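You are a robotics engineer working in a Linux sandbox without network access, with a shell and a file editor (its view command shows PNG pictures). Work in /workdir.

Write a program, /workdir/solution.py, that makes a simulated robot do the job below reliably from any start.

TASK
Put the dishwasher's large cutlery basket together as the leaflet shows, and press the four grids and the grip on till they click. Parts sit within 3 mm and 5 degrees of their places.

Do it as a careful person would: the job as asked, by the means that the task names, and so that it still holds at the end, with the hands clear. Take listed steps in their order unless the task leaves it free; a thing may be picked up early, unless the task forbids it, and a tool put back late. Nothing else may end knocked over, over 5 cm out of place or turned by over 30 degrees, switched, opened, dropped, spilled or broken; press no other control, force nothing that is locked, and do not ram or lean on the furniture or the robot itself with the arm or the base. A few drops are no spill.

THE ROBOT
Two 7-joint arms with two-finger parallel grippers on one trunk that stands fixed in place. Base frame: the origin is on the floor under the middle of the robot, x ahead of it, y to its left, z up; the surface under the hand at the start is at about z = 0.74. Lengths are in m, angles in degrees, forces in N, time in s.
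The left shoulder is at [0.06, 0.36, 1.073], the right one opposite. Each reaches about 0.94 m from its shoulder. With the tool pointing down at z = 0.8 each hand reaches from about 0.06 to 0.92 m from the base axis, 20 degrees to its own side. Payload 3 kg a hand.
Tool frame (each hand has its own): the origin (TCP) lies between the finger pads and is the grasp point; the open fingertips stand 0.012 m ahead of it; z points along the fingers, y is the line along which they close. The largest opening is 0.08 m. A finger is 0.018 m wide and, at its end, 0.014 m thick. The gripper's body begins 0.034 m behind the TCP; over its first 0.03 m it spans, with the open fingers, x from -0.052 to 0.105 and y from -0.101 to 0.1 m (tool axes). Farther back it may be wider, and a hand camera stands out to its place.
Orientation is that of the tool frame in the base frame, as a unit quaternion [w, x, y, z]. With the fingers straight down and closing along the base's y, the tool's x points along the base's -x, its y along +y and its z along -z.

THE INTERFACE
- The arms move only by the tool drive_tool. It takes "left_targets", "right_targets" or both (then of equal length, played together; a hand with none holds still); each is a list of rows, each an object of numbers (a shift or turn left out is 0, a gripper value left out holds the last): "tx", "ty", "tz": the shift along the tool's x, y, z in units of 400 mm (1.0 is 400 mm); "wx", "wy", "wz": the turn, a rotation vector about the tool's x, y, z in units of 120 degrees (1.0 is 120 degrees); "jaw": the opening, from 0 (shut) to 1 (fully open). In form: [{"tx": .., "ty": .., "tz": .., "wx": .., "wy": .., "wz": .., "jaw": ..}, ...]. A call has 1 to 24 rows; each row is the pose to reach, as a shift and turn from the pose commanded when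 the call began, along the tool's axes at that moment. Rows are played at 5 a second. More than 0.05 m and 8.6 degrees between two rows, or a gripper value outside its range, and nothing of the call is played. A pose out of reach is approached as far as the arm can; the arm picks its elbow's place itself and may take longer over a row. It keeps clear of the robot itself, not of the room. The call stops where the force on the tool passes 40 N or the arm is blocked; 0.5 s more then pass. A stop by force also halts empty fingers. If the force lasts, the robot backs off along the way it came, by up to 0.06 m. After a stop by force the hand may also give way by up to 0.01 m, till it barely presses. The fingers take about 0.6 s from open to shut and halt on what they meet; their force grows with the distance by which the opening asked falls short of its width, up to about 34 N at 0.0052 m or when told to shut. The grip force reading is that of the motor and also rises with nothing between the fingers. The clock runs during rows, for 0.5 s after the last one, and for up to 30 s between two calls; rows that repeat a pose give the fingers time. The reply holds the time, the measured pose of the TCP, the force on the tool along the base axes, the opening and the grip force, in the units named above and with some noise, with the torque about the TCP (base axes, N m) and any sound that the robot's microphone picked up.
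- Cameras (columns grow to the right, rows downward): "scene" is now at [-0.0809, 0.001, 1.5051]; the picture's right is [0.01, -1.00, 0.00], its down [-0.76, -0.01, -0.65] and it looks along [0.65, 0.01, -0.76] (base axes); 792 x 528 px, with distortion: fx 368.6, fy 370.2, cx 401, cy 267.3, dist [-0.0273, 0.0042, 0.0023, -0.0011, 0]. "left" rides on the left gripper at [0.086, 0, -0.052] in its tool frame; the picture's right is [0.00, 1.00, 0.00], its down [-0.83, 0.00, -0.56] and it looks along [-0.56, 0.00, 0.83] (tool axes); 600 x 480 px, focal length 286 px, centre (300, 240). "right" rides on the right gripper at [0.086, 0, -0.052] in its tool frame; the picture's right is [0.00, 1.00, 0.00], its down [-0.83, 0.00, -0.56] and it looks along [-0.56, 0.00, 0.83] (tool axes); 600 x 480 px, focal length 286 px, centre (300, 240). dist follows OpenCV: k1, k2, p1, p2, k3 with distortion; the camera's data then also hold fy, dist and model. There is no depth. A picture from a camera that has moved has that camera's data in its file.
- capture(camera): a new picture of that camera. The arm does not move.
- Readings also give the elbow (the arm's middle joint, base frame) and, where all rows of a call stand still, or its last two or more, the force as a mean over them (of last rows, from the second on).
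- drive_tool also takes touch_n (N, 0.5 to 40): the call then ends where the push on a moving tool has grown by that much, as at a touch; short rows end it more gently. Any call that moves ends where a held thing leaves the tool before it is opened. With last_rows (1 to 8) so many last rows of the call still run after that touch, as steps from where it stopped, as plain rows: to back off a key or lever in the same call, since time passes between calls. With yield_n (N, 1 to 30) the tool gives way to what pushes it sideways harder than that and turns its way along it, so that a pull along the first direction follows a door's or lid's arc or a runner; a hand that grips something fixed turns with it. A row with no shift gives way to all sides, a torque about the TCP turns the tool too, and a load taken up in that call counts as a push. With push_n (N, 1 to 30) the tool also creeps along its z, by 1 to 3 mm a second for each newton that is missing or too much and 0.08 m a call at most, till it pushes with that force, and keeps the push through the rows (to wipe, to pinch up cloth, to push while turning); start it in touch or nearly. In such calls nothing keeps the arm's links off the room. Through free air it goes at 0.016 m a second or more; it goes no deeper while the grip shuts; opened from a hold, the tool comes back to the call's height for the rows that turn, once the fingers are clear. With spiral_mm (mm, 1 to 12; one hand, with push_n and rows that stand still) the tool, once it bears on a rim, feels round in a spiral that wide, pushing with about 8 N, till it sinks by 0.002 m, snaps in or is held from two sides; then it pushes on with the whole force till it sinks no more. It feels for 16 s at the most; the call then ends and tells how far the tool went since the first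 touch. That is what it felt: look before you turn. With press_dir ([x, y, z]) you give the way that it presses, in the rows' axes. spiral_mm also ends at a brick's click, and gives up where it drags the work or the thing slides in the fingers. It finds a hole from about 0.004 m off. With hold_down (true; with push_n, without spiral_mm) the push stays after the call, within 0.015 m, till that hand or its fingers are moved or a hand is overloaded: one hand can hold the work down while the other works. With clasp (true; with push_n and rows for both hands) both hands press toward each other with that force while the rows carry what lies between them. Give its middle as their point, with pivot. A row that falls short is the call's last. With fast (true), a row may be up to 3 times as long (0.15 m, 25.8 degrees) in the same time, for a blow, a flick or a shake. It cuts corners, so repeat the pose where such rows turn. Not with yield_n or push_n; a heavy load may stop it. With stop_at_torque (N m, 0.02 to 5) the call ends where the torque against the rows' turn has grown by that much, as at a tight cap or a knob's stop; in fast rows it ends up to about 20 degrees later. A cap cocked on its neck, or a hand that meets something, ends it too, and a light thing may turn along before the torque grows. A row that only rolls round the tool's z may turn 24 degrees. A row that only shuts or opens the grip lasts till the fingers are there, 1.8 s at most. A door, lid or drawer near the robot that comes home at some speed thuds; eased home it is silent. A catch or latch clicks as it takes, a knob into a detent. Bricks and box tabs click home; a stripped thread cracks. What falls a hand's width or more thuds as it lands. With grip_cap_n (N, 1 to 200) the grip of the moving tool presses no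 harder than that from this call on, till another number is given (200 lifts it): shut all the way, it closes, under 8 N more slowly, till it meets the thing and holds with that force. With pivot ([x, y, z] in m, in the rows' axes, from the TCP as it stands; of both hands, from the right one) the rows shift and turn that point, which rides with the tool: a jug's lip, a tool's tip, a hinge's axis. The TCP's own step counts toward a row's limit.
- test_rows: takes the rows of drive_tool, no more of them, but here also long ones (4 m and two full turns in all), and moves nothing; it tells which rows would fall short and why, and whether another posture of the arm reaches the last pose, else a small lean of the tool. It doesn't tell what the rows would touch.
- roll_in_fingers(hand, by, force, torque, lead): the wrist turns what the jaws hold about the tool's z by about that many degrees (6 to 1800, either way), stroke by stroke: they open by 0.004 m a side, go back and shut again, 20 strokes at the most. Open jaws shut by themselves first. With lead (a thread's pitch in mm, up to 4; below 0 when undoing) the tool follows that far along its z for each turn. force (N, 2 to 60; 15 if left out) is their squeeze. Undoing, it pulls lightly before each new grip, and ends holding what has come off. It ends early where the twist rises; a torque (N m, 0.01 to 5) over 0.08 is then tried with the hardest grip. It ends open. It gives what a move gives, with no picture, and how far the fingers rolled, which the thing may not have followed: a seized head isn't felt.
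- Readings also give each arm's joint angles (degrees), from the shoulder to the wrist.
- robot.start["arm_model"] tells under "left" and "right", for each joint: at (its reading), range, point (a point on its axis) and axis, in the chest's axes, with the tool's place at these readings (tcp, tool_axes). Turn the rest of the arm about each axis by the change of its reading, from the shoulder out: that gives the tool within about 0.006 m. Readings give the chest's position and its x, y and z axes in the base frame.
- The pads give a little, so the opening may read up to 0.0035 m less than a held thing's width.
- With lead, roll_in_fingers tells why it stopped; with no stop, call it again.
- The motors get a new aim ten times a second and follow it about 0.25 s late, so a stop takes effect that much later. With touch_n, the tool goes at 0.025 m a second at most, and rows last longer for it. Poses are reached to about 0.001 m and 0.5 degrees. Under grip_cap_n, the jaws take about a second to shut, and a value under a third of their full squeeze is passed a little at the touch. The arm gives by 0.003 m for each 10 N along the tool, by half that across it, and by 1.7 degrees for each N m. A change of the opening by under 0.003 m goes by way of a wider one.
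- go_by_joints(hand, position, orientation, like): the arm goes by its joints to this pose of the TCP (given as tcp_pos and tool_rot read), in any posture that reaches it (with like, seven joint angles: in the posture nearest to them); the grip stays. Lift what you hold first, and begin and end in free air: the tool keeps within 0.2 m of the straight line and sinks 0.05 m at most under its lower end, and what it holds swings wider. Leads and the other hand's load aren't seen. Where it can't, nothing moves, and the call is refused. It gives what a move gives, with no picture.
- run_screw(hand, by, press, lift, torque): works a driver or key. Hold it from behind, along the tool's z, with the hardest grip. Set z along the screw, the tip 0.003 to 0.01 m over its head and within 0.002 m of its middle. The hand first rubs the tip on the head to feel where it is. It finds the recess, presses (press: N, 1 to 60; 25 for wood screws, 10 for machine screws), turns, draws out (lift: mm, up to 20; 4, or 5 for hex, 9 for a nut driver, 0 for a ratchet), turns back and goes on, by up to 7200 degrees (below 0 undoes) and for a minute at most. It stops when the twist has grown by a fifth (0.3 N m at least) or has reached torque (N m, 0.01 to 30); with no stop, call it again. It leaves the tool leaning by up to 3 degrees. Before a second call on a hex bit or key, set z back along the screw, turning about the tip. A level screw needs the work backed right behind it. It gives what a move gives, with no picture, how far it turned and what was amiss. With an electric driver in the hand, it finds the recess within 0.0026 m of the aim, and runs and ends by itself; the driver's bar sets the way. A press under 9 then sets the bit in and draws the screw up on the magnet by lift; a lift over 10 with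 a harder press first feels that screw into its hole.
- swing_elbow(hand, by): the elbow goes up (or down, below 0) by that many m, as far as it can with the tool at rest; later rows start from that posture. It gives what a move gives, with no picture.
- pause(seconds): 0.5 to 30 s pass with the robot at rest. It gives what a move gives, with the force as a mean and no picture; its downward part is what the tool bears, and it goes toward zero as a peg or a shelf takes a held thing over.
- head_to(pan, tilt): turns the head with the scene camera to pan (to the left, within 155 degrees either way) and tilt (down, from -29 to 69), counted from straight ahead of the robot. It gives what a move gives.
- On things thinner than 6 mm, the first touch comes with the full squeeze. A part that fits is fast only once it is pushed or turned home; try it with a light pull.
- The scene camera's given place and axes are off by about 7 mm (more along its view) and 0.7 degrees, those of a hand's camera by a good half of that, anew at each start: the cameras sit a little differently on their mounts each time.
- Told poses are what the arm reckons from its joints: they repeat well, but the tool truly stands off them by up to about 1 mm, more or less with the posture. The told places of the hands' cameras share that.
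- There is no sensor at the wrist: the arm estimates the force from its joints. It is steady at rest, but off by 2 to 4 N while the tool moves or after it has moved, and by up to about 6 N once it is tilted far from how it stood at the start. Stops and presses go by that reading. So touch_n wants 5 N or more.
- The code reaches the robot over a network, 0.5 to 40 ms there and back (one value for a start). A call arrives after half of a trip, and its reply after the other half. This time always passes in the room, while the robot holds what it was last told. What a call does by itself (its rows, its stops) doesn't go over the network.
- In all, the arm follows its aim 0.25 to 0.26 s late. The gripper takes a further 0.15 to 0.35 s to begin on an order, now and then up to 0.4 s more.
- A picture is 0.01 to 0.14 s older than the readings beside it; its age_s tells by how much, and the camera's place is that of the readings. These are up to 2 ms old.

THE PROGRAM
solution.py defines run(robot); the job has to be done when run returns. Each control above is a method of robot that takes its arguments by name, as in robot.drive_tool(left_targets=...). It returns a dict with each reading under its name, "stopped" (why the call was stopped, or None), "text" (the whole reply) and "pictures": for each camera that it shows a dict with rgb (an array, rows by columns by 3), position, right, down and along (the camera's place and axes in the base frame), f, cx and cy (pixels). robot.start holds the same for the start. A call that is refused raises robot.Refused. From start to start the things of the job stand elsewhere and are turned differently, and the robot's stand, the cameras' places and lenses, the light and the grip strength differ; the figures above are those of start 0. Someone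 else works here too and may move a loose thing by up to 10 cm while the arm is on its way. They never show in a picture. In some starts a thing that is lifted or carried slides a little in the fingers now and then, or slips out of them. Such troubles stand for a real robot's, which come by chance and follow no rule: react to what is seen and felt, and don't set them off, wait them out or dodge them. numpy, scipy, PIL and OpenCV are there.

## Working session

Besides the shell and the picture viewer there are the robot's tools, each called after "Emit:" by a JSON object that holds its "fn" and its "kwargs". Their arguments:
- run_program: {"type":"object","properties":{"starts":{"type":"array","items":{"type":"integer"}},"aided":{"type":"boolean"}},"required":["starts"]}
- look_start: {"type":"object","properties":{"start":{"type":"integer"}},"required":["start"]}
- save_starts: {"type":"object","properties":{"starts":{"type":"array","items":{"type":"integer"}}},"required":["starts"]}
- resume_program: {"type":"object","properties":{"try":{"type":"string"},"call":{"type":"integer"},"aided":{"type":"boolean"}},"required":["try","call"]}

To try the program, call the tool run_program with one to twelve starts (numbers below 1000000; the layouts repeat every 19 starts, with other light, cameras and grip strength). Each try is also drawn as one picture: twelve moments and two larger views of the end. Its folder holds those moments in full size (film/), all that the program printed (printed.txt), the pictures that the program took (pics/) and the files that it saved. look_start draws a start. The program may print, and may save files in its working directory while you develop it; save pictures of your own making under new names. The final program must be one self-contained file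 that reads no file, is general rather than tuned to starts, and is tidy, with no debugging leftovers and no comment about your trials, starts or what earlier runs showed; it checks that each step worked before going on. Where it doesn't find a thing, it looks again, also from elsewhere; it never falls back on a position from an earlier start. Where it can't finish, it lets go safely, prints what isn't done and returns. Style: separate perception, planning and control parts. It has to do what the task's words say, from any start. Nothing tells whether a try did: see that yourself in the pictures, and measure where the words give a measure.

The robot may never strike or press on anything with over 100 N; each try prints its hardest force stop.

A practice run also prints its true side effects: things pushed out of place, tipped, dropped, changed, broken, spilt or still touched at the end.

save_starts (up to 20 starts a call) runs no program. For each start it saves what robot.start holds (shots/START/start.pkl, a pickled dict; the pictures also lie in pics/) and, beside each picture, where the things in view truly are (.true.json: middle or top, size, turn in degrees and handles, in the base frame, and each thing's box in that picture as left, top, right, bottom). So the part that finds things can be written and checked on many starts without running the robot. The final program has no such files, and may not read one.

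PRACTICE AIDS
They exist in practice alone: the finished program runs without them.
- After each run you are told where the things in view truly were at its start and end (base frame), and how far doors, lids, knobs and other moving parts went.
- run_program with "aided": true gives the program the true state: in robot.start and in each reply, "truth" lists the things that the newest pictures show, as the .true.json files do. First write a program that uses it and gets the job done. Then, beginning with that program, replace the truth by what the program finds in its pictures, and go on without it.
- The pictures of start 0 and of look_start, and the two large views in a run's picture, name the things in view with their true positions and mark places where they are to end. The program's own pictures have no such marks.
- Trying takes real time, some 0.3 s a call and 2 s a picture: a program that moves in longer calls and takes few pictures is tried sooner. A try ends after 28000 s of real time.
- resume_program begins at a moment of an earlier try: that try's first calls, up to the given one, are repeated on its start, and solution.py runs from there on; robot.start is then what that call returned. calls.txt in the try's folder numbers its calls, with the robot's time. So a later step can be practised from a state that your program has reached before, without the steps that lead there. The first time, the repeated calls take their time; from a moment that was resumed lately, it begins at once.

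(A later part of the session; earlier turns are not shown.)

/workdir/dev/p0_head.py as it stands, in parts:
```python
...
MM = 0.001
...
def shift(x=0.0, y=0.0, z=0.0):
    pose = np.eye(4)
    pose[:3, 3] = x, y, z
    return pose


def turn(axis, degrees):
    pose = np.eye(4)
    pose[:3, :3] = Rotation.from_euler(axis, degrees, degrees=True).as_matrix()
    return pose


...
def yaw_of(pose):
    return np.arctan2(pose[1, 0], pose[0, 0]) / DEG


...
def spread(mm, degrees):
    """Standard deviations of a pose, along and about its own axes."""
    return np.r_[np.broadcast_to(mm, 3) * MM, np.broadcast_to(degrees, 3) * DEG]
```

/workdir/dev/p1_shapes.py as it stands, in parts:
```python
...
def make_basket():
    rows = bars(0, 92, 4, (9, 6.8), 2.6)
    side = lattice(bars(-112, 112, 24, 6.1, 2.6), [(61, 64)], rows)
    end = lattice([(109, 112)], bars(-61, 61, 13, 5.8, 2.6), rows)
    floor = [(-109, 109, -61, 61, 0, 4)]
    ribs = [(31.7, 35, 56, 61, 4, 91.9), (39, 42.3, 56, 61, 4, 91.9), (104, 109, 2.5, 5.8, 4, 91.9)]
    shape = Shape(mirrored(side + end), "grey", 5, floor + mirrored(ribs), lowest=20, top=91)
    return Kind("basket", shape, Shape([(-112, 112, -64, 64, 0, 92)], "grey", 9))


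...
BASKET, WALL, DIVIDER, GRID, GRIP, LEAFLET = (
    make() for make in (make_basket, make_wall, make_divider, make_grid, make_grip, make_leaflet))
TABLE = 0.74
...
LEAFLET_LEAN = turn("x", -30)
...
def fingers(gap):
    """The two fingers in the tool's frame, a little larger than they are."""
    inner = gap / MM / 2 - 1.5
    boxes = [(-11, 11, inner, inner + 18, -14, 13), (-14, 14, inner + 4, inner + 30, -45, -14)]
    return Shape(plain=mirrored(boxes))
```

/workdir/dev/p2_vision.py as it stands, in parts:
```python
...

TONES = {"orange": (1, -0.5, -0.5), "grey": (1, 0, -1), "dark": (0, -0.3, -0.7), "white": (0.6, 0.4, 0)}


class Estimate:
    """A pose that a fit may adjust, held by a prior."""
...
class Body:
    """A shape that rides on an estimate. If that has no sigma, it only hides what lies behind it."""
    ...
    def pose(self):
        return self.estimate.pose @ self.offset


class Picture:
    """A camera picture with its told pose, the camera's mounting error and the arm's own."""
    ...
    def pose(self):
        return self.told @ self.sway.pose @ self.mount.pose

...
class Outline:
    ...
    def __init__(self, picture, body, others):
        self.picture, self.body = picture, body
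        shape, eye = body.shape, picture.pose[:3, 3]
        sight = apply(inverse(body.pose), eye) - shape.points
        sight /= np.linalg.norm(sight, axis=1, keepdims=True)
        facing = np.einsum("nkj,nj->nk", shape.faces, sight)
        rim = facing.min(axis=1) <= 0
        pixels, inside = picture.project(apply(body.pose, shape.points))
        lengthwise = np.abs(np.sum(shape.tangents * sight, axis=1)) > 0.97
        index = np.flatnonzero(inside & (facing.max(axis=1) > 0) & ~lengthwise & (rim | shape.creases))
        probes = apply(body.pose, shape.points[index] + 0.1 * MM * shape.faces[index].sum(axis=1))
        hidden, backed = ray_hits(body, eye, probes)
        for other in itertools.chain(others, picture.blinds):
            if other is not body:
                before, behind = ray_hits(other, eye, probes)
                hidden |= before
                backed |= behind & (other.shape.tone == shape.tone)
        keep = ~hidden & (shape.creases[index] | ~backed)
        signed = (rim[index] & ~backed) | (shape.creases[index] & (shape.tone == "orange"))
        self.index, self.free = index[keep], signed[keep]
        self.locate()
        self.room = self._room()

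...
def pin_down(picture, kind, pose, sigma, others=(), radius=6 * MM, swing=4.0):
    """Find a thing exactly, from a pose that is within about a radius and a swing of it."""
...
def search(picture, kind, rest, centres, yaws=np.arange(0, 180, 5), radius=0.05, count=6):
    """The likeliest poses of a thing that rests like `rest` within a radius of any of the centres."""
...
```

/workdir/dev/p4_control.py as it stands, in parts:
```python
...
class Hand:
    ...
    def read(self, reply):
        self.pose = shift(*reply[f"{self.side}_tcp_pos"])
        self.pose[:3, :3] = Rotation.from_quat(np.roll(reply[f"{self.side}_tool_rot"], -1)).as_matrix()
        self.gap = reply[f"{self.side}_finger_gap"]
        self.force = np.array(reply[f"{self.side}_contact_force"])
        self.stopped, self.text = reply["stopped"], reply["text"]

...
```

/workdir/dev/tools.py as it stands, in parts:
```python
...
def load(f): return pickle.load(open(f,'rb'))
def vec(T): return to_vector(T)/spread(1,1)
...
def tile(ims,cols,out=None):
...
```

Emit:
{"fn": "run_program", "kwargs": {"starts": [12,13,14,15,16,17,18], "aided": true}}

```text
start 12: the program ran to its end; ended at 11 s after 9 calls; force stops 0; side effects: none; picture: runs/011_start12/film.png
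truly, at the start (base frame, m): large cutlery basket middle [0.75, 0.207, 0.786], turned -68.0 degrees; handle wall middle [0.625, 0.528, 0.808], turned -96.0 degrees; small divider middle [0.724, 0.573, 0.788], turned -96.0 degrees; small divider middle [0.714, 0.464, 0.788], turned -96.0 degrees; small divider middle [0.819, 0.564, 0.788], turned -96.0 degrees; small divider middle [0.808, 0.454, 0.788], turned -96.0 degrees; spoon grid middle [0.81, -0.175, 0.756], turned 104.0 degrees; spoon grid middle [0.894, -0.284, 0.757], turned -166.0 degrees; spoon grid middle [0.538, -0.073, 0.752], turned -109.0 degrees; spoon grid middle [0.677, -0.329, 0.758], turned 97.0 degrees; handle grip middle [0.803, -0.037, 0.748], turned -92.0 degrees; teal mailer left inner wall middle [0.581, -0.761, 0.741], turned to 0.0 degrees (shut 90.0, open 0.0); dish soap bar middle [0.705, -0.6, 0.748], turned -87.0 degrees; teal mailer left wall top middle [0.581, -0.8, 0.741], turned to 0.0 degrees (shut 90.0, open 0.0); teal mailer left front ear middle [0.494, -0.857, 0.741], turned to -0.0 degrees (shut 90.0, open 0.0); teal mailer left outer wall middle [0.581, -0.84, 0.741], turned to -0.0 degrees (shut 90.0, open 0.0)
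truly, at the end (base frame, m): large cutlery basket middle [0.75, 0.207, 0.786], turned -68.0 degrees; handle wall middle [0.625, 0.528, 0.808], turned -96.0 degrees; small divider middle [0.724, 0.573, 0.788], turned -96.0 degrees; small divider middle [0.714, 0.464, 0.788], turned -96.0 degrees; small divider middle [0.819, 0.564, 0.788], turned -96.0 degrees; small divider middle [0.808, 0.454, 0.788], turned -96.0 degrees; spoon grid middle [0.81, -0.175, 0.756], turned 104.0 degrees; spoon grid middle [0.894, -0.284, 0.757], turned -166.0 degrees; spoon grid middle [0.538, -0.073, 0.752], turned -109.0 degrees; spoon grid middle [0.677, -0.329, 0.758], turned 97.0 degrees; handle grip middle [0.803, -0.037, 0.748], turned -92.0 degrees
truly, parts that move: teal mailer left inner wall turns from 90 (shut) to 0 (open) degrees: 0 at the start, 0 to 0 on the way, 0 at the end; teal mailer left wall top turns from 90 (shut) to 0 (open) degrees: 0 at the start, 0 to 0 on the way, 0 at the end; teal mailer left front ear turns from 90 (shut) to 0 (open) degrees: -0 at the start, -0 to -0 on the way, -0 at the end; teal mailer left outer wall turns from 90 (shut) to 0 (open) degrees: -0 at the start, -0 to -0 on the way, -0 at the end
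   [r t=2.0 p=[ 476.7 -350.2 1105.5] F=[-0.1 -1.7 -1.4] gap=80.1 ]
   [l t=3.2 p=[ 409.5  399.2 1089.2] F=[-0.4 -0.2  0.3] gap=80.1 ]
   [l t=5.5 p=[ 389.   103.2 1112.6] F=[-1.7  1.1  0.8] gap=80.1 ]
   [l t=8.5 p=[ 379.7  500.2 1100. ] F=[-1.8 -0.2 -0.7] gap=80.1 ]
   [r t=10.5 p=[ 479.  -111.8 1105.8] F=[ 0.6 -1.3 -0.5] gap=80.1 ]

start 13: the program ran to its end; ended at 11 s after 9 calls; force stops 0; side effects: none; picture: runs/011_start13/film.png
truly, at the start (base frame, m): large cutlery basket middle [0.596, 0.09, 0.786], turned -8.0 degrees; handle wall middle [0.568, 0.477, 0.808], turned -94.0 degrees; small divider middle [0.666, 0.526, 0.788], turned -94.0 degrees; small divider middle [0.659, 0.416, 0.788], turned -94.0 degrees; small divider middle [0.761, 0.519, 0.788], turned -94.0 degrees; small divider middle [0.754, 0.41, 0.788], turned -94.0 degrees; spoon grid middle [0.575, -0.126, 0.755], turned -62.0 degrees; spoon grid middle [0.678, -0.057, 0.752], turned 7.0 degrees; spoon grid middle [0.759, -0.367, 0.756], turned -112.0 degrees; spoon grid middle [0.582, -0.442, 0.756], turned 178.0 degrees; handle grip middle [0.558, -0.328, 0.752], turned -167.0 degrees; parts tray middle [0.673, -0.295, 0.746], turned -90.0 degrees; parts tray middle [0.673, 0.47, 0.754], turned -94.0 degrees; cutlery basket leaflet middle [0.894, 0.079, 0.873], turned -88.0 degrees
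truly, at the end (base frame, m): large cutlery basket middle [0.596, 0.09, 0.786], turned -8.0 degrees; handle wall middle [0.568, 0.477, 0.808], turned -94.0 degrees; small divider middle [0.666, 0.526, 0.788], turned -94.0 degrees; small divider middle [0.659, 0.416, 0.788], turned -94.0 degrees; small divider middle [0.761, 0.519, 0.788], turned -94.0 degrees; small divider middle [0.754, 0.41, 0.788], turned -94.0 degrees; spoon grid middle [0.575, -0.126, 0.755], turned -62.0 degrees; spoon grid middle [0.678, -0.057, 0.752], turned 7.0 degrees; spoon grid middle [0.759, -0.367, 0.756], turned -112.0 degrees; spoon grid middle [0.582, -0.442, 0.756], turned 178.0 degrees; handle grip middle [0.558, -0.328, 0.752], turned -167.0 degrees; parts tray middle [0.673, -0.295, 0.746], turned -90.0 degrees
   [r t=2.1 p=[ 476.7 -350.  1105.1] F=[ 1.5 -0.3 -1.6] gap=80.0 ]
   [l t=4.1 p=[ 409.6  400.2 1088.4] F=[ 1.2  0.8 -0.3] gap=80.0 ]
   [l t=6.4 p=[ 389.7  103.  1112. ] F=[ 1.1  0.8 -0.3] gap=80.0 ]
   [l t=9.3 p=[ 379.3  500.3 1099.4] F=[0.  1.2 0. ] gap=80.0 ]
   [r t=11.2 p=[ 479.1 -111.7 1104.6] F=[0.8 0.7 1.3] gap=80.0 ]

start 14: the program ran to its end; ended at 12 s after 9 calls; force stops 0; side effects: none; picture: runs/011_start14/film.png
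truly, at the start (base frame, m): large cutlery basket middle [0.645, 0.187, 0.786], turned -93.0 degrees; handle wall middle [0.592, 0.484, 0.808], turned -88.0 degrees; small divider middle [0.684, 0.543, 0.788], turned -88.0 degrees; small divider middle [0.689, 0.433, 0.788], turned -88.0 degrees; small divider middle [0.779, 0.547, 0.788], turned -88.0 degrees; small divider middle [0.784, 0.437, 0.788], turned -88.0 degrees; spoon grid middle [0.755, -0.203, 0.757], turned -97.0 degrees; spoon grid middle [0.54, 0.0, 0.752], turned 86.0 degrees; spoon grid middle [0.65, -0.298, 0.756], turned -11.0 degrees; spoon grid middle [0.694, -0.008, 0.752], turned 96.0 degrees; handle grip middle [0.428, -0.041, 0.748], turned 2.0 degrees; parts tray middle [0.632, -0.255, 0.746], turned -83.0 degrees
truly, at the end (base frame, m): large cutlery basket middle [0.645, 0.187, 0.786], turned -93.0 degrees; handle wall middle [0.592, 0.484, 0.808], turned -88.0 degrees; small divider middle [0.684, 0.543, 0.788], turned -88.0 degrees; small divider middle [0.689, 0.433, 0.788], turned -88.0 degrees; small divider middle [0.779, 0.547, 0.788], turned -88.0 degrees; small divider middle [0.784, 0.437, 0.788], turned -88.0 degrees; spoon grid middle [0.755, -0.203, 0.757], turned -97.0 degrees; spoon grid middle [0.54, 0.0, 0.752], turned 86.0 degrees; spoon grid middle [0.65, -0.298, 0.756], turned -11.0 degrees; spoon grid middle [0.694, -0.008, 0.752], turned 96.0 degrees; handle grip middle [0.428, -0.041, 0.748], turned 2.0 degrees; parts tray middle [0.632, -0.255, 0.746], turned -83.0 degrees
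   [r t=2.0 p=[ 476.6 -349.9 1104.4] F=[ 1.1  0.9 -0.4] gap=79.9 ]
   [l t=4.7 p=[ 409.2  399.5 1089.7] F=[-0.6  0.2 -0.1] gap=79.9 ]
   [l t=7.0 p=[ 389.5  103.5 1112.6] F=[0.2 1.6 0.5] gap=79.9 ]
   [l t=10.0 p=[ 379.9  500.4 1099.9] F=[-0.2  0.5  0.4] gap=79.9 ]
   [r t=12.0 p=[ 479.9 -111.4 1105.8] F=[ 0.1 -1.7 -0.9] gap=79.9 ]

start 15: the program ran to its end; ended at 13 s after 9 calls; force stops 0; side effects: none; picture: runs/011_start15/film.png
truly, at the start (base frame, m): large cutlery basket middle [0.654, 0.111, 0.786], turned -98.0 degrees; handle wall middle [0.599, 0.456, 0.808], turned -81.0 degrees; small divider middle [0.684, 0.526, 0.788], turned -81.0 degrees; small divider middle [0.702, 0.417, 0.788], turned -81.0 degrees; small divider middle [0.778, 0.541, 0.788], turned -81.0 degrees; small divider middle [0.795, 0.432, 0.788], turned -81.0 degrees; spoon grid middle [0.59, -0.261, 0.756], turned 15.0 degrees; spoon grid middle [0.475, 0.097, 0.752], turned 43.0 degrees; spoon grid middle [0.643, -0.134, 0.756], turned -78.0 degrees; spoon grid middle [0.599, -0.348, 0.756], turned -87.0 degrees; handle grip middle [0.803, -0.351, 0.752], turned -156.0 degrees; parts tray middle [0.692, -0.286, 0.746], turned -87.0 degrees; parts tray middle [0.703, 0.473, 0.754], turned -81.0 degrees
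truly, at the end (base frame, m): large cutlery basket middle [0.654, 0.111, 0.786], turned -98.0 degrees; handle wall middle [0.599, 0.456, 0.808], turned -81.0 degrees; small divider middle [0.684, 0.526, 0.788], turned -81.0 degrees; small divider middle [0.702, 0.417, 0.788], turned -81.0 degrees; small divider middle [0.778, 0.541, 0.788], turned -81.0 degrees; small divider middle [0.795, 0.432, 0.788], turned -81.0 degrees; spoon grid middle [0.59, -0.261, 0.756], turned 15.0 degrees; spoon grid middle [0.475, 0.097, 0.752], turned 43.0 degrees; spoon grid middle [0.643, -0.134, 0.756], turned -78.0 degrees; spoon grid middle [0.599, -0.348, 0.756], turned -87.0 degrees; handle grip middle [0.803, -0.351, 0.752], turned -156.0 degrees
   [r t=1.9 p=[ 476.6 -350.4 1105.4] F=[-0.4  0.  -1.2] gap=80.0 ]
   [l t=3.9 p=[ 409.6  399.7 1089.8] F=[ 1.  -1.3 -0.2] gap=80.0 ]
   [l t=6.2 p=[ 388.8  103.3 1112.8] F=[-1.1  0.9  1.7] gap=80.0 ]
   [l t=9.9 p=[ 380.4  499.3 1101. ] F=[-0.8  0.9  0.2] gap=80.0 ]
   [r t=12.6 p=[ 480.  -113.3 1105. ] F=[-1.3 -0.5 -0.8] gap=80.0 ]

start 16: the program ran to its end; ended at 13 s after 9 calls; force stops 0; side effects: none; picture: runs/011_start16/film.png
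truly, at the start (base frame, m): large cutlery basket middle [0.504, 0.061, 0.786], turned -149.0 degrees; handle wall middle [0.603, 0.337, 0.808], turned -87.0 degrees; small divider middle [0.695, 0.397, 0.788], turned -87.0 degrees; small divider middle [0.701, 0.287, 0.788], turned -87.0 degrees; small divider middle [0.79, 0.402, 0.788], turned -87.0 degrees; small divider middle [0.796, 0.292, 0.788], turned -87.0 degrees; spoon grid middle [0.618, -0.506, 0.758], turned 142.0 degrees; spoon grid middle [0.651, -0.191, 0.752], turned 177.0 degrees; spoon grid middle [0.799, -0.426, 0.757], turned 165.0 degrees; spoon grid middle [0.417, -0.19, 0.752], turned -162.0 degrees; handle grip middle [0.596, -0.345, 0.752], turned 132.0 degrees; parts tray middle [0.675, -0.375, 0.746], turned -90.0 degrees; parts tray middle [0.708, 0.342, 0.754], turned -87.0 degrees; cutlery basket leaflet middle [0.92, -0.025, 0.873], turned -90.0 degrees
truly, at the end (base frame, m): large cutlery basket middle [0.504, 0.061, 0.786], turned -149.0 degrees; handle wall middle [0.603, 0.337, 0.808], turned -87.0 degrees; small divider middle [0.695, 0.397, 0.788], turned -87.0 degrees; small divider middle [0.701, 0.287, 0.788], turned -87.0 degrees; small divider middle [0.79, 0.402, 0.788], turned -87.0 degrees; small divider middle [0.796, 0.292, 0.788], turned -87.0 degrees; spoon grid middle [0.618, -0.506, 0.758], turned 142.0 degrees; spoon grid middle [0.651, -0.191, 0.752], turned 177.0 degrees; spoon grid middle [0.799, -0.426, 0.757], turned 165.0 degrees; spoon grid middle [0.417, -0.19, 0.752], turned -162.0 degrees; handle grip middle [0.596, -0.345, 0.752], turned 132.0 degrees
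   [r t=1.4 p=[ 476.9 -349.9 1104.3] F=[ 1.4 -1.2  0.6] gap=79.9 ]
   [l t=3.9 p=[ 408.4  400.  1088.6] F=[-1.4 -0.5  0.7] gap=79.9 ]
   [l t=7.0 p=[ 389.3  104.7 1112.4] F=[-1.4  0.4  3. ] gap=79.9 ]
   [l t=10.7 p=[ 380.   499.6 1099.6] F=[-0.4  0.7  0.1] gap=79.9 ]
   [r t=12.6 p=[ 479.6 -111.3 1104.7] F=[ 0.4 -1.5  0.5] gap=79.9 ]

start 17: the program ran to its end; ended at 12 s after 9 calls; force stops 0; side effects: none; picture: runs/011_start17/film.png
truly, at the start (base frame, m): large cutlery basket middle [0.442, 0.047, 0.786], turned 101.0 degrees; handle wall middle [0.549, 0.483, 0.808], turned -102.0 degrees; small divider middle [0.653, 0.516, 0.788], turned -102.0 degrees; small divider middle [0.63, 0.409, 0.788], turned -102.0 degrees; small divider middle [0.746, 0.497, 0.788], turned -102.0 degrees; small divider middle [0.723, 0.389, 0.788], turned -102.0 degrees; spoon grid middle [0.756, -0.05, 0.752], turned -177.0 degrees; spoon grid middle [0.641, 0.068, 0.752], turned 50.0 degrees; spoon grid middle [0.714, -0.24, 0.757], turned -154.0 degrees; spoon grid middle [0.558, -0.331, 0.757], turned -139.0 degrees; handle grip middle [0.772, -0.399, 0.752], turned 15.0 degrees; parts tray middle [0.651, 0.461, 0.754], turned -102.0 degrees; parts tray middle [0.691, -0.319, 0.746], turned -107.0 degrees
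truly, at the end (base frame, m): large cutlery basket middle [0.442, 0.047, 0.786], turned 101.0 degrees; handle wall middle [0.549, 0.483, 0.808], turned -102.0 degrees; small divider middle [0.653, 0.516, 0.788], turned -102.0 degrees; small divider middle [0.63, 0.409, 0.788], turned -102.0 degrees; small divider middle [0.746, 0.497, 0.788], turned -102.0 degrees; small divider middle [0.723, 0.389, 0.788], turned -102.0 degrees; spoon grid middle [0.756, -0.05, 0.752], turned -177.0 degrees; spoon grid middle [0.641, 0.068, 0.752], turned 50.0 degrees; spoon grid middle [0.714, -0.24, 0.757], turned -154.0 degrees; spoon grid middle [0.558, -0.331, 0.757], turned -139.0 degrees; handle grip middle [0.772, -0.399, 0.752], turned 15.0 degrees; parts tray middle [0.651, 0.461, 0.754], turned -102.0 degrees
   [r t=1.8 p=[ 476.5 -349.7 1104.9] F=[-0.8  0.   0.3] gap=80.0 ]
   [l t=4.0 p=[ 410.2  399.8 1089.8] F=[-0.4 -2.2  2.2] gap=80.0 ]
   [l t=7.1 p=[ 389.9  104.6 1112.5] F=[-1.  -2.4  2.5] gap=80.0 ]
   [l t=10.0 p=[ 379.8  501.4 1100.3] F=[-2.2 -1.2  1.3] gap=80.0 ]
   [r t=11.9 p=[ 479.5 -111.7 1105.3] F=[-0.8 -1.   1.1] gap=80.0 ]

start 18: the program ran to its end; ended at 11 s after 9 calls; force stops 0; side effects: none; picture: runs/011_start18/film.png
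truly, at the start (base frame, m): large cutlery basket middle [0.545, 0.024, 0.786], turned 113.0 degrees; handle wall middle [0.546, 0.375, 0.808], turned -101.0 degrees; small divider middle [0.65, 0.411, 0.788], turned -101.0 degrees; small divider middle [0.629, 0.303, 0.788], turned -101.0 degrees; small divider middle [0.743, 0.393, 0.788], turned -101.0 degrees; small divider middle [0.722, 0.285, 0.788], turned -101.0 degrees; spoon grid middle [0.714, -0.141, 0.752], turned 78.0 degrees; spoon grid middle [0.545, -0.388, 0.758], turned 173.0 degrees; spoon grid middle [0.701, -0.506, 0.756], turned -87.0 degrees; spoon grid middle [0.797, -0.378, 0.756], turned -70.0 degrees; handle grip middle [0.816, -0.477, 0.752], turned -56.0 degrees; parts tray middle [0.649, 0.355, 0.754], turned -101.0 degrees; parts tray middle [0.684, -0.424, 0.746], turned -92.0 degrees
truly, at the end (base frame, m): large cutlery basket middle [0.545, 0.024, 0.786], turned 113.0 degrees; handle wall middle [0.546, 0.375, 0.808], turned -101.0 degrees; small divider middle [0.65, 0.411, 0.788], turned -101.0 degrees; small divider middle [0.629, 0.303, 0.788], turned -101.0 degrees; small divider middle [0.743, 0.393, 0.788], turned -101.0 degrees; small divider middle [0.722, 0.285, 0.788], turned -101.0 degrees; spoon grid middle [0.714, -0.141, 0.752], turned 78.0 degrees; spoon grid middle [0.545, -0.388, 0.758], turned 173.0 degrees; spoon grid middle [0.701, -0.506, 0.756], turned -87.0 degrees; spoon grid middle [0.797, -0.378, 0.756], turned -70.0 degrees; handle grip middle [0.816, -0.477, 0.752], turned -56.0 degrees
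   [r t=1.6 p=[ 476.4 -350.2 1104.9] F=[ 0.  -0.5 -0.6] gap=79.9 ]
   [l t=3.7 p=[ 409.7  399.4 1089.5] F=[ 2.3 -2.1  0.1] gap=79.9 ]
   [l t=6.0 p=[ 389.5  103.5 1112.2] F=[-0.7  0.2 -1.5] gap=79.9 ]
   [l t=9.1 p=[ 380.4  500.4 1100.1] F=[-1.8  0.1  0.1] gap=79.9 ]
   [r t=11.0 p=[ 479.8 -111.4 1105.2] F=[-1.3 -1.8  0.7] gap=79.9 ]
```

```bash
cd /workdir/dev
cat >> tools.py <<'EOF'
def rundir(i): return '/workdir/runs/%s_start%d/'%('010' if i<12 else '011',i)
def survey_pic(i,n):
    d=load(rundir(i)+n+'.pkl'); p=Picture(d['pic'],Estimate(np.eye(4)),[Body(fingers(.08),Estimate(d['pose']))]); p.truth=d['truth']; return p
def truths(i):
    out={}
    for n in ('r0','l0','l1','r1'):
        for o in load(rundir(i)+n+'.pkl')['truth']:
            if 'yaw' in o: out[o['name'],tuple(o['centre'])]=o
    return list(out.values())
NAMES={'basket':'large','handle wall':'handle wall','divider':'small','grid':'spoon','grip':'handle grip','leaflet':'cutlery basket leaf'}
def tpose(o):
    if o['name'].startswith('cutlery basket leaf'): return shift(*o['centre'][:2],.744)@turn('z',o['yaw'])@shift(0,-.097)@LEAFLET_LEAN
    return shift(o['centre'][0],o['centre'][1],o['centre'][2]-o['size'][2]/2)@turn('z',o['yaw'])
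def true_poses(T,kind): return [tpose(o) for o in T if o['name'].startswith(NAMES[kind.name])]
def bgr(p,g=.7): return np.ascontiguousarray((255*(p.rgb[::-1,::-1,::-1]/255.)**g).astype(np.uint8))
EOF
python3 - <<'EOF'
from tools import *
tile([bgr(survey_pic(i,n)) for i in (9,12) for n in ('l0','l1','r0')],3,'a')
for i in range(19): print(i,[vec(p)[:2].tolist()+[round(yaw_of(p))] for p in true_poses(truths(i),LEAFLET)])
EOF
```

```text
0 []
1 []
2 []
3 [[854.0, 5.999999999999979, -90]]
4 []
5 []
6 []
7 []
8 [[831.0147735698301, -70.30711657558349, -91]]
9 [[847.3691142851006, 69.45410704652285, -95]]
10 [[856.01477356983, -26.692883424416497, -89]]
11 []
12 []
13 [[797.0590897791477, 75.6147488198574, -88]]
14 []
15 []
16 [[823.0, -25.00000000000002, -90]]
17 []
18 []
```

View /workdir/pics/a.png

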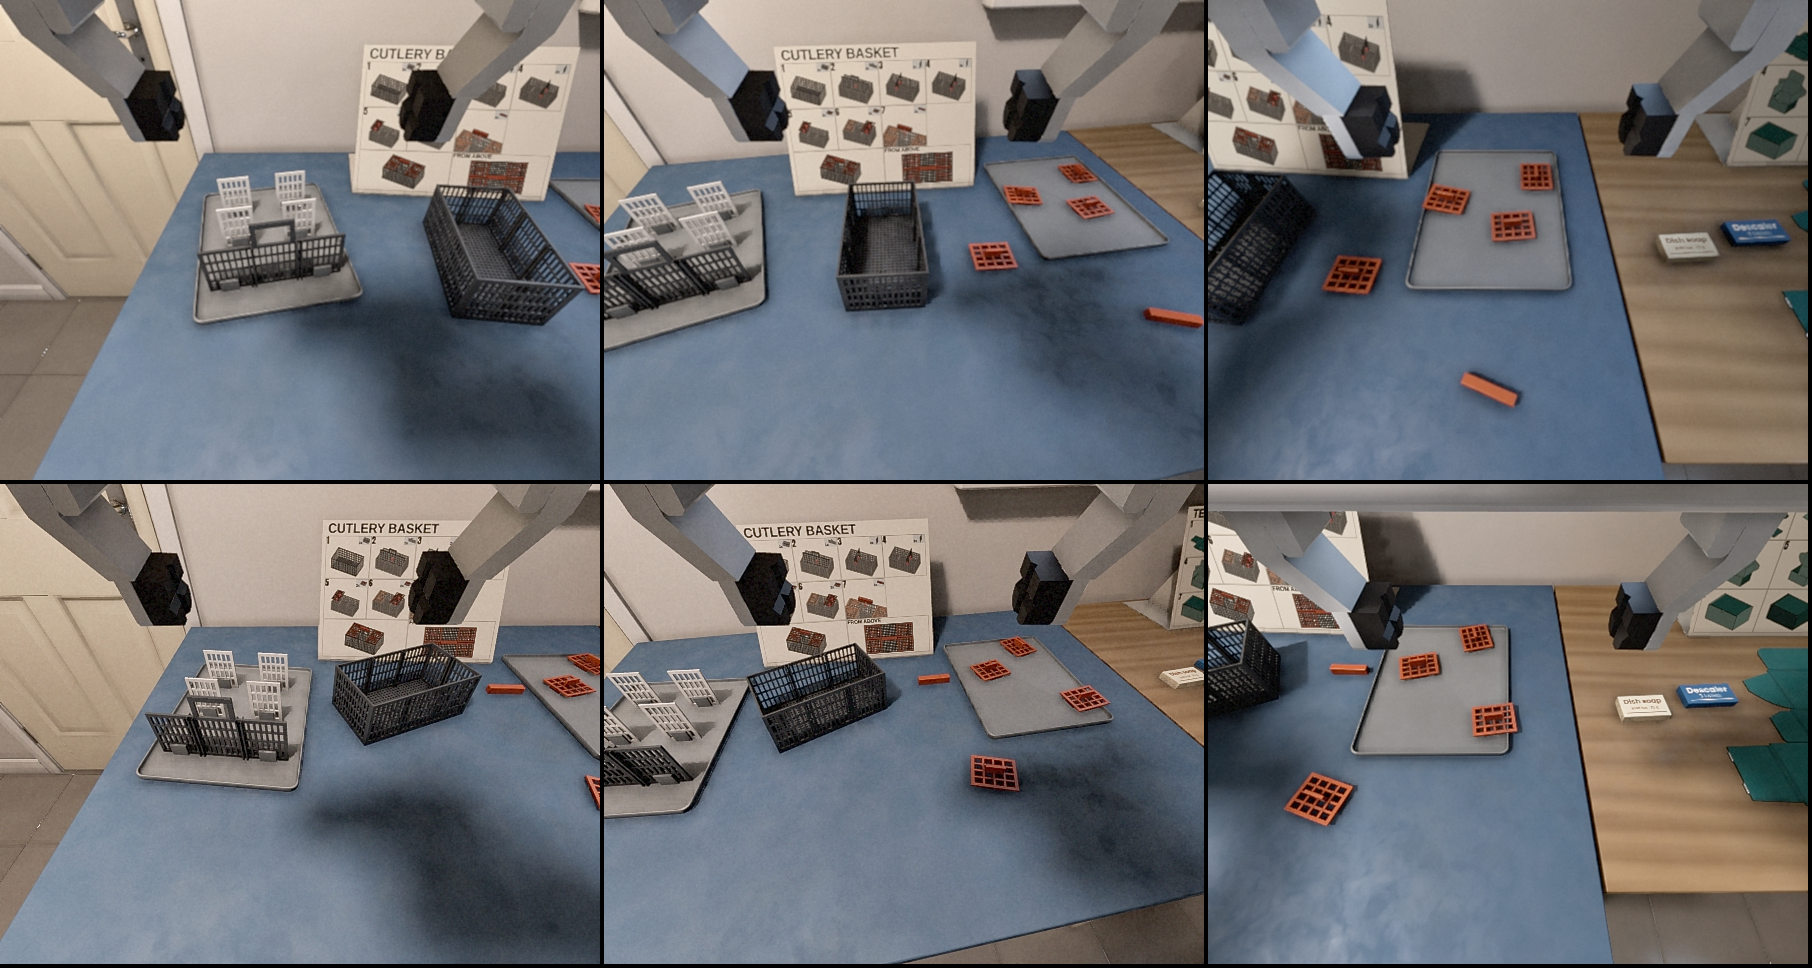

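```bash
cd /workdir/dev; python3 - <<'EOF'
s=open('p2_vision.py').read()
s=s.replace('''                backed |= behind & (other.shape.tone == shape.tone)
''','''                backed |= behind & (other.shape.tone in BLENDS[shape.tone])
''')
s=s.replace('''"white": (0.6, 0.4, 0)}
''','''"white": (0.6, 0.4, 0)}
BLENDS = {"orange": {"orange"}, "white": {"white"}, "grey": set(TONES), "dark": {"dark", "grey", "orange"}}
''',1)
open('p2_vision.py','w').write(s)
EOF
cat > t_det.py <<'EOF'
from tools import *
CELLS=np.array([(x,y) for x in np.arange(.35,1.0,.1) for y in np.arange(-.7,.75,.1)])
def cells(p,far=.7): return [c for c in CELLS if np.linalg.norm(np.r_[c,TABLE]-p.pose[:3,3])<far]
for i in map(int,sys.argv[2:]):
    T=truths(i); known=[]
    def trial(kind,n,rest,cs,sig,yaws=np.arange(0,180,5),count=3,radius=.05,**kw):
        p=survey_pic(i,n); t=time.time()
        c=search(p,kind,rest,cs(p),yaws,radius,count); t1=time.time()-t; out=[]; res=[]
        for q in c:
            b=pin_down(p,kind,q,sig,known,**kw); res.append(b)
            e=min([(np.linalg.norm((o-b.pose)[:3,3]),abs((yaw_of(b.pose)-yaw_of(o)+90)%180-90)) for o in true_poses(T,kind)]+[(9,9)])
            out.append('%s%.2f/%d'%('*' if e[0]<.015 and e[1]<4 else '(%d,%d,%d)'%(*vec(b.pose)[:2],yaw_of(b.pose)) if kind is LEAFLET else '',b.support,b.count))
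        print(i,kind.name,'%.1fs %.1fs'%(t1,time.time()-t-t1),*out,flush=True); return res
    w=sys.argv[1]
    if 'b' in w: trial(BASKET,'l1',shift(z=.74),cells,spread([6,6,4],[.5,.5,3]))
    known=[Body(BASKET.shape,Estimate(true_poses(T,BASKET)[0]))]
    if 'l' in w: trial(LEAFLET,'l1',shift(z=.744)@LEAFLET_LEAN,lambda p:cells(p,.85),spread([6,6,3],[1,1,2]),np.arange(-120,-59,3))
    if 'w' in w: trial(WALL,'l0',shift(z=.744),cells,spread([6,6,4],[1,.5,3]),count=5)
    known+=[Body(WALL.shape,Estimate(true_poses(T,WALL)[0]))]
    if 'd' in w: trial(DIVIDER,'l0',shift(z=.744),cells,spread([6,6,4],[1,.5,3]),np.arange(0,180,10),count=12)
EOF
(python3 t_det.py blwd 0 1 2 3 4 5 6 7 8 9 > /tmp/a.txt &  python3 t_det.py blwd 10 11 12 13 14 15 16 17 18 > /tmp/b.txt; wait); cat /tmp/a.txt /tmp/b.txt | sort -k2,2 -s
```

```text
0 basket 4.4s 0.7s *0.72/620 0.58/784 0.08/88
1 basket 4.4s 0.7s *0.81/491 0.29/273 0.13/135
2 basket 4.3s 0.7s 0.31/182 *0.55/301 0.22/212
3 basket 4.1s 0.7s *0.44/213 0.08/81 0.31/127
4 basket 4.8s 0.8s 0.29/224 0.30/313 0.14/188
5 basket 4.8s 0.6s *0.86/605 0.31/203 0.19/165
6 basket 4.8s 0.9s *0.88/923 0.09/60 0.09/94
7 basket 4.6s 0.9s 0.28/174 0.14/127 *0.52/220
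8 basket 4.9s 1.0s 0.11/88 0.21/69 0.33/133
9 basket 4.5s 0.7s *0.63/226 0.09/81 0.26/137
10 basket 4.4s 0.8s 0.27/135 0.13/120 0.18/118
11 basket 4.4s 0.8s *0.85/1105 0.23/203 0.21/138
12 basket 4.2s 0.6s 0.20/86 0.19/30 0.07/18
13 basket 4.1s 0.6s *0.75/399 0.15/113 0.26/162
14 basket 4.9s 0.9s 0.14/48 0.12/34 0.08/42
15 basket 5.0s 0.9s 0.21/72 0.30/181 0.14/93
16 basket 5.0s 0.9s *0.57/665 0.18/117 0.43/124
17 basket 4.5s 0.8s *0.73/985 0.32/343 0.24/79
18 basket 4.7s 0.8s *0.90/943 0.21/133 0.14/86
0 divider 1.4s 0.7s 0.71/24 *0.83/200 *0.82/306 *0.83/282 0.63/213 0.18/46 *0.66/246 0.52/192 0.67/84 0.49/75 0.94/31 0.34/64
1 divider 1.4s 0.5s 0.73/27 *0.84/315 0.88/29 *0.83/200 0.67/29 *0.87/254 0.62/216 0.63/31 0.35/116 0.35/51 0.18/65 0.84/27
2 divider 1.3s 0.5s *0.89/246 0.81/30 *0.81/298 0.29/97 0.63/235 *0.78/279 *0.83/313 0.80/28 0.67/26 0.52/128 0.82/80 0.74/26
3 divider 1.6s 0.6s *0.79/186 *0.78/183 *0.84/259 0.21/60 *0.80/272 0.86/25 0.52/60 0.78/42 0.54/71 0.55/72 0.36/101 0.54/71
4 divider 1.6s 0.5s *0.83/298 *0.84/232 0.42/33 0.27/92 0.38/126 0.38/68 0.62/26 0.60/225 0.84/32 0.85/29 0.88/30 0.88/29
5 divider 1.7s 0.6s *0.91/210 *0.89/257 0.57/201 *0.85/258 0.51/26 0.62/25 0.26/74 1.00/30 0.57/69 0.90/26 0.58/30 0.59/63
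6 divider 1.5s 0.6s *0.87/250 *0.76/177 0.71/22 *0.80/244 0.39/75 0.39/84 *0.83/247 0.26/55 0.48/112 0.83/25 1.00/26 0.48/64
7 divider 1.6s 0.6s *0.82/201 *0.79/185 *0.81/273 0.74/23 0.55/71 0.53/70 0.93/27 0.68/42 *0.86/280 0.47/23 0.47/80 0.20/70
8 divider 1.5s 0.6s *0.86/238 *0.85/215 0.74/20 0.50/117 0.54/119 0.51/119 *0.94/186 0.88/28 0.81/26 0.67/84 0.58/71 0.27/46
9 divider 1.5s 0.7s *0.74/174 *0.72/170 *0.77/246 0.40/95 0.31/73 0.32/101 0.55/72 0.32/31 0.39/67 0.37/56 0.58/77 0.22/59
10 divider 1.4s 0.6s *0.82/192 *0.82/195 *0.88/259 0.20/42 0.68/90 0.76/25 0.76/22 0.62/70 0.94/29 0.57/86 0.61/75 0.71/46
11 divider 1.4s 0.6s *0.96/234 *0.92/291 0.73/24 0.39/60 0.74/23 0.67/4 0.82/28 0.53/41 *0.85/290 0.28/68 0.57/196 0.46/171
12 divider 1.3s 0.6s *0.68/202 *0.83/289 0.40/75 0.70/33 *0.81/193 0.57/70 0.85/23 *0.83/313 0.42/73 0.56/167 0.22/73 0.88/23
13 divider 1.6s 0.6s *0.87/207 *0.86/320 *0.81/301 0.78/25 0.51/173 0.23/81 0.83/25 0.84/27 *0.81/228 0.41/39 0.36/136 0.78/43
14 divider 1.5s 0.6s *0.69/159 *0.78/241 *0.76/215 0.37/87 0.93/26 *0.80/192 0.90/27 0.83/25 0.67/42 0.56/37 0.52/69 0.38/57
15 divider 1.5s 0.6s *0.74/177 *0.82/216 *0.82/278 0.31/74 0.54/38 0.49/65 0.72/21 0.94/30 0.22/31 0.48/172 0.48/63 0.75/51
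16 divider 1.5s 0.7s *0.78/188 0.55/127 *0.69/214 0.93/26 *0.49/117 0.53/196 0.18/38 0.35/60 0.86/24 0.79/106 0.59/32 0.74/25
17 divider 1.5s 0.6s *0.89/230 0.68/252 0.82/27 *0.79/281 *0.82/293 0.29/70 0.76/112 0.78/25 0.48/77 0.32/71 0.34/50 0.76/26
18 divider 1.5s 0.5s *0.95/250 *0.92/265 0.81/25 0.16/56 0.85/29 0.49/84 *0.82/258 0.78/28 0.26/27 0.84/26 0.36/54 0.86/25
0 handle wall 4.2s 0.3s *0.50/442 0.83/75 0.63/122 0.49/56 0.42/121
1 handle wall 4.0s 0.2s *0.67/586 0.70/94 0.84/146 0.28/68 0.57/104
2 handle wall 3.7s 0.2s 0.80/102 0.99/139 *0.49/320 0.98/164 0.83/49
3 handle wall 4.5s 0.2s *0.63/522 0.47/71 0.33/19 1.00/36 0.27/14
4 handle wall 4.4s 0.3s *0.56/397 0.35/302 0.51/46 0.60/91 0.72/74
5 handle wall 4.4s 0.3s *0.71/585 0.58/114 0.43/3 0.44/27 0.69/111
6 handle wall 4.6s 0.2s *0.79/696 0.19/40 0.97/172 0.73/87 0.97/68
7 handle wall 4.5s 0.2s *0.71/606 1.00/9 0.95/109 0.51/36 0.64/70
8 handle wall 4.5s 0.3s *0.81/630 0.86/51 0.61/87 0.17/54 0.27/29
9 handle wall 4.6s 0.4s *0.71/550 0.54/142 0.42/343 0.15/100 0.49/102
10 handle wall 4.1s 0.3s *0.76/570 0.36/45 0.64/99 0.84/125 0.61/96
11 handle wall 4.1s 0.3s *0.72/628 0.64/123 0.48/373 0.35/37 0.53/65
12 handle wall 3.8s 0.3s *0.72/487 0.48/46 0.39/235 0.81/127 0.45/49
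13 handle wall 4.5s 0.3s *0.77/596 0.39/92 0.42/85 0.40/121 0.69/31
14 handle wall 4.3s 0.3s *0.64/501 0.37/28 0.73/203 0.44/346 0.24/136
15 handle wall 4.5s 0.3s *0.73/572 0.47/85 0.45/116 0.15/98 0.56/187
16 handle wall 4.4s 0.2s *0.67/477 0.58/93 0.77/206 0.37/18 0.63/40
17 handle wall 4.3s 0.3s *0.62/408 0.70/187 0.29/223 0.12/76 0.50/57
18 handle wall 4.5s 0.3s *0.83/717 0.34/108 0.85/115 0.48/110 0.91/114
0 leaflet 3.2s 0.1s (819,45,-89)0.99/154 (818,45,-89)0.99/154 (818,-44,-89)0.57/89
1 leaflet 3.1s 0.1s (824,22,-89)1.00/173 (826,85,-89)0.64/95 (828,-65,-89)0.63/95
2 leaflet 2.9s 0.1s (806,-93,-86)0.95/123 (812,-184,-85)0.65/82 (811,-155,-85)0.64/77
3 leaflet 3.1s 0.1s *0.89/154 (850,46,-90)0.61/91 (849,-80,-90)0.60/85
4 leaflet 3.4s 0.1s (822,28,-89)0.99/145 (824,118,-89)0.62/78 (824,198,-90)0.52/71
5 leaflet 3.7s 0.1s (835,26,-92)0.94/167 (837,70,-92)0.72/108 (832,-62,-92)0.63/93
6 leaflet 3.7s 0.1s (874,-16,-89)1.00/180 (536,-455,-99)0.44/28 (878,-74,-90)0.64/98
7 leaflet 3.4s 0.1s (840,-6,-89)0.77/131 (736,617,-67)0.30/17 (836,-8,-86)0.99/170
8 leaflet 3.5s 0.1s *1.00/119 (731,561,-66)0.48/31 (833,-187,-90)0.65/70
9 leaflet 3.4s 0.1s *1.00/142 *1.00/142 (836,-87,-94)0.57/80
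10 leaflet 3.1s 0.1s *0.97/145 (1006,-248,-91)0.56/68 (696,477,-84)0.33/20
11 leaflet 3.1s 0.1s (826,25,-90)1.00/172 (846,18,-90)0.88/158 (850,234,-90)0.59/88
12 leaflet 2.9s 0.1s (926,140,-92)0.98/118 (933,228,-92)0.55/66 (622,-354,-89)0.41/37
13 leaflet 3.1s 0.1s *0.99/137 (515,-382,-89)0.44/34 (799,30,-87)0.60/87
14 leaflet 3.4s 0.1s (820,114,-89)0.98/113 (816,110,-86)0.88/101 (820,472,-87)0.42/23
15 leaflet 3.8s 0.1s (822,82,-89)0.95/118 (790,94,-90)0.67/82 (739,407,-59)0.25/16
16 leaflet 3.8s 0.1s *0.67/111 (801,648,-62)0.46/25 (523,-450,-90)0.31/25
17 leaflet 3.5s 0.1s (823,78,-89)1.00/150 (824,169,-89)0.58/82 (825,-3,-89)0.54/97
18 leaflet 3.5s 0.1s (802,-29,-92)1.00/155 (802,-40,-92)0.87/132 (800,-81,-92)0.68/98
```

```bash
cd /workdir/dev; sed -i 's/Shape(\[(-112, 112, -64, 64, 0, 92)\], "grey", 9)/Shape([(-112, 112, -64, 64, 0, 92)], "dark", 9)/' p1_shapes.py
python3 - <<'EOF'
s=open('t_det.py').read()
s=s.replace("""    if 'b' in w: trial(BASKET,'l1',shift(z=.74),cells,spread([6,6,4],[.5,.5,3]))""","""    if 'b' in w:
        known=[]
        b=max(trial(LEAFLET,'l1',shift(z=.744)@LEAFLET_LEAN,lambda p:cells(p,.85),spread([6,6,3],[1,1,2]),np.arange(-120,-59,3)),key=lambda b:b.support*b.count)
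        LF[i]=b.pose; pickle.dump(b.pose,open('/tmp/leaf%d.pkl'%i,'wb'))
        known=[Body(LEAFLET.shape,Estimate(b.pose))]
        trial(BASKET,'l1',shift(z=.74),cells,spread([6,6,4],[.5,.5,3]),count=4,radius=9*MM)""".replace(",radius=9*MM",""))
s=s.replace("for i in map","LF={}\nfor i in map")
open('t_det.py','w').write(s)
EOF
(python3 t_det.py b 0 1 2 3 4 5 6 7 8 9 > /tmp/a.txt &  python3 t_det.py b 10 11 12 13 14 15 16 17 18 > /tmp/b.txt; wait); cat /tmp/a.txt /tmp/b.txt | sort -k2,2 -s
```

```text
0 basket 4.7s 0.9s *0.79/949 0.36/299 0.06/12 0.09/39
1 basket 4.5s 0.9s *0.81/491 0.29/273 0.19/102 0.44/246
2 basket 4.5s 0.9s *0.66/294 0.46/261 0.12/110 0.07/57
3 basket 4.6s 1.0s *0.44/209 0.04/37 0.40/213 0.16/129
4 basket 4.5s 0.8s *0.67/86 0.07/23 0.60/54 0.32/8
5 basket 4.7s 0.8s *0.86/607 0.34/239 0.52/317 0.15/96
6 basket 4.6s 1.1s *0.88/923 0.05/46 0.50/562 0.06/49
7 basket 4.5s 0.9s *0.65/247 0.56/46 0.08/59 0.07/71
8 basket 4.6s 1.1s *0.65/65 0.16/36 0.32/30 0.35/50
9 basket 4.8s 0.8s *0.82/187 0.69/82 0.26/137 0.24/99
10 basket 4.5s 1.0s *0.55/29 0.33/131 0.09/75 0.12/13
11 basket 4.6s 1.0s *0.85/1103 0.22/192 0.13/28 0.49/620
12 basket 4.4s 0.8s *0.66/133 0.17/32 0.20/87 0.21/16
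13 basket 4.4s 0.7s *0.88/394 0.05/18 0.19/64 0.07/53
14 basket 4.3s 1.0s *0.45/209 0.31/130 0.27/174 0.07/36
15 basket 4.6s 0.8s *0.74/234 0.79/56 0.25/44 0.23/88
16 basket 4.4s 1.1s *0.57/660 0.05/39 0.03/24 0.18/118
17 basket 4.7s 0.8s *0.73/985 0.25/275 0.04/14 0.12/33
18 basket 4.8s 1.2s *0.90/943 0.21/133 0.47/525 0.13/79
0 leaflet 3.5s 0.1s (819,45,-89)0.99/154 (818,45,-89)0.99/154 (818,-44,-89)0.57/89
1 leaflet 3.4s 0.1s (824,22,-89)1.00/173 (826,85,-89)0.64/95 (828,-65,-89)0.63/95
2 leaflet 3.5s 0.1s (806,-93,-86)0.90/133 (812,-189,-85)0.61/84 (810,-155,-85)0.62/87
3 leaflet 3.3s 0.1s *0.88/158 (851,46,-90)0.60/94 (849,-80,-90)0.59/88
4 leaflet 3.4s 0.1s (821,28,-89)0.92/157 (824,119,-89)0.58/84 (824,204,-90)0.59/88
5 leaflet 3.4s 0.1s (835,26,-92)0.94/167 (837,70,-92)0.72/108 (832,-62,-92)0.63/93
6 leaflet 3.3s 0.1s (874,-16,-89)1.00/180 (536,-455,-99)0.44/28 (878,-74,-90)0.64/98
7 leaflet 3.5s 0.1s (840,-6,-89)0.74/134 (736,617,-67)0.30/17 (845,-2,-90)0.58/104
8 leaflet 3.4s 0.1s *0.91/136 (731,561,-66)0.48/31 (832,-187,-90)0.58/80
9 leaflet 3.5s 0.1s *0.99/150 *1.00/151 (836,-87,-94)0.60/88
10 leaflet 3.4s 0.1s *0.90/161 (1006,-248,-91)0.56/68 (696,477,-84)0.33/20
11 leaflet 3.4s 0.1s (826,25,-90)1.00/172 (846,18,-90)0.88/158 (850,234,-90)0.59/88
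12 leaflet 3.3s 0.1s (926,139,-92)0.94/132 (931,230,-92)0.54/77 (622,-354,-89)0.41/37
13 leaflet 3.2s 0.1s *0.95/142 (515,-382,-89)0.44/34 (799,30,-87)0.60/94
14 leaflet 3.2s 0.1s (820,115,-89)0.94/136 (814,108,-85)0.62/91 (816,471,-90)0.38/23
15 leaflet 3.4s 0.1s (822,82,-90)0.91/136 (793,95,-90)0.60/89 (740,407,-58)0.27/17
16 leaflet 3.5s 0.1s *0.67/111 (801,648,-62)0.46/25 (523,-450,-90)0.31/25
17 leaflet 3.4s 0.1s (823,78,-89)1.00/150 (824,169,-89)0.58/82 (825,-3,-89)0.54/97
18 leaflet 3.5s 0.1s (802,-29,-92)1.00/155 (802,-40,-92)0.87/132 (800,-81,-92)0.68/98
```

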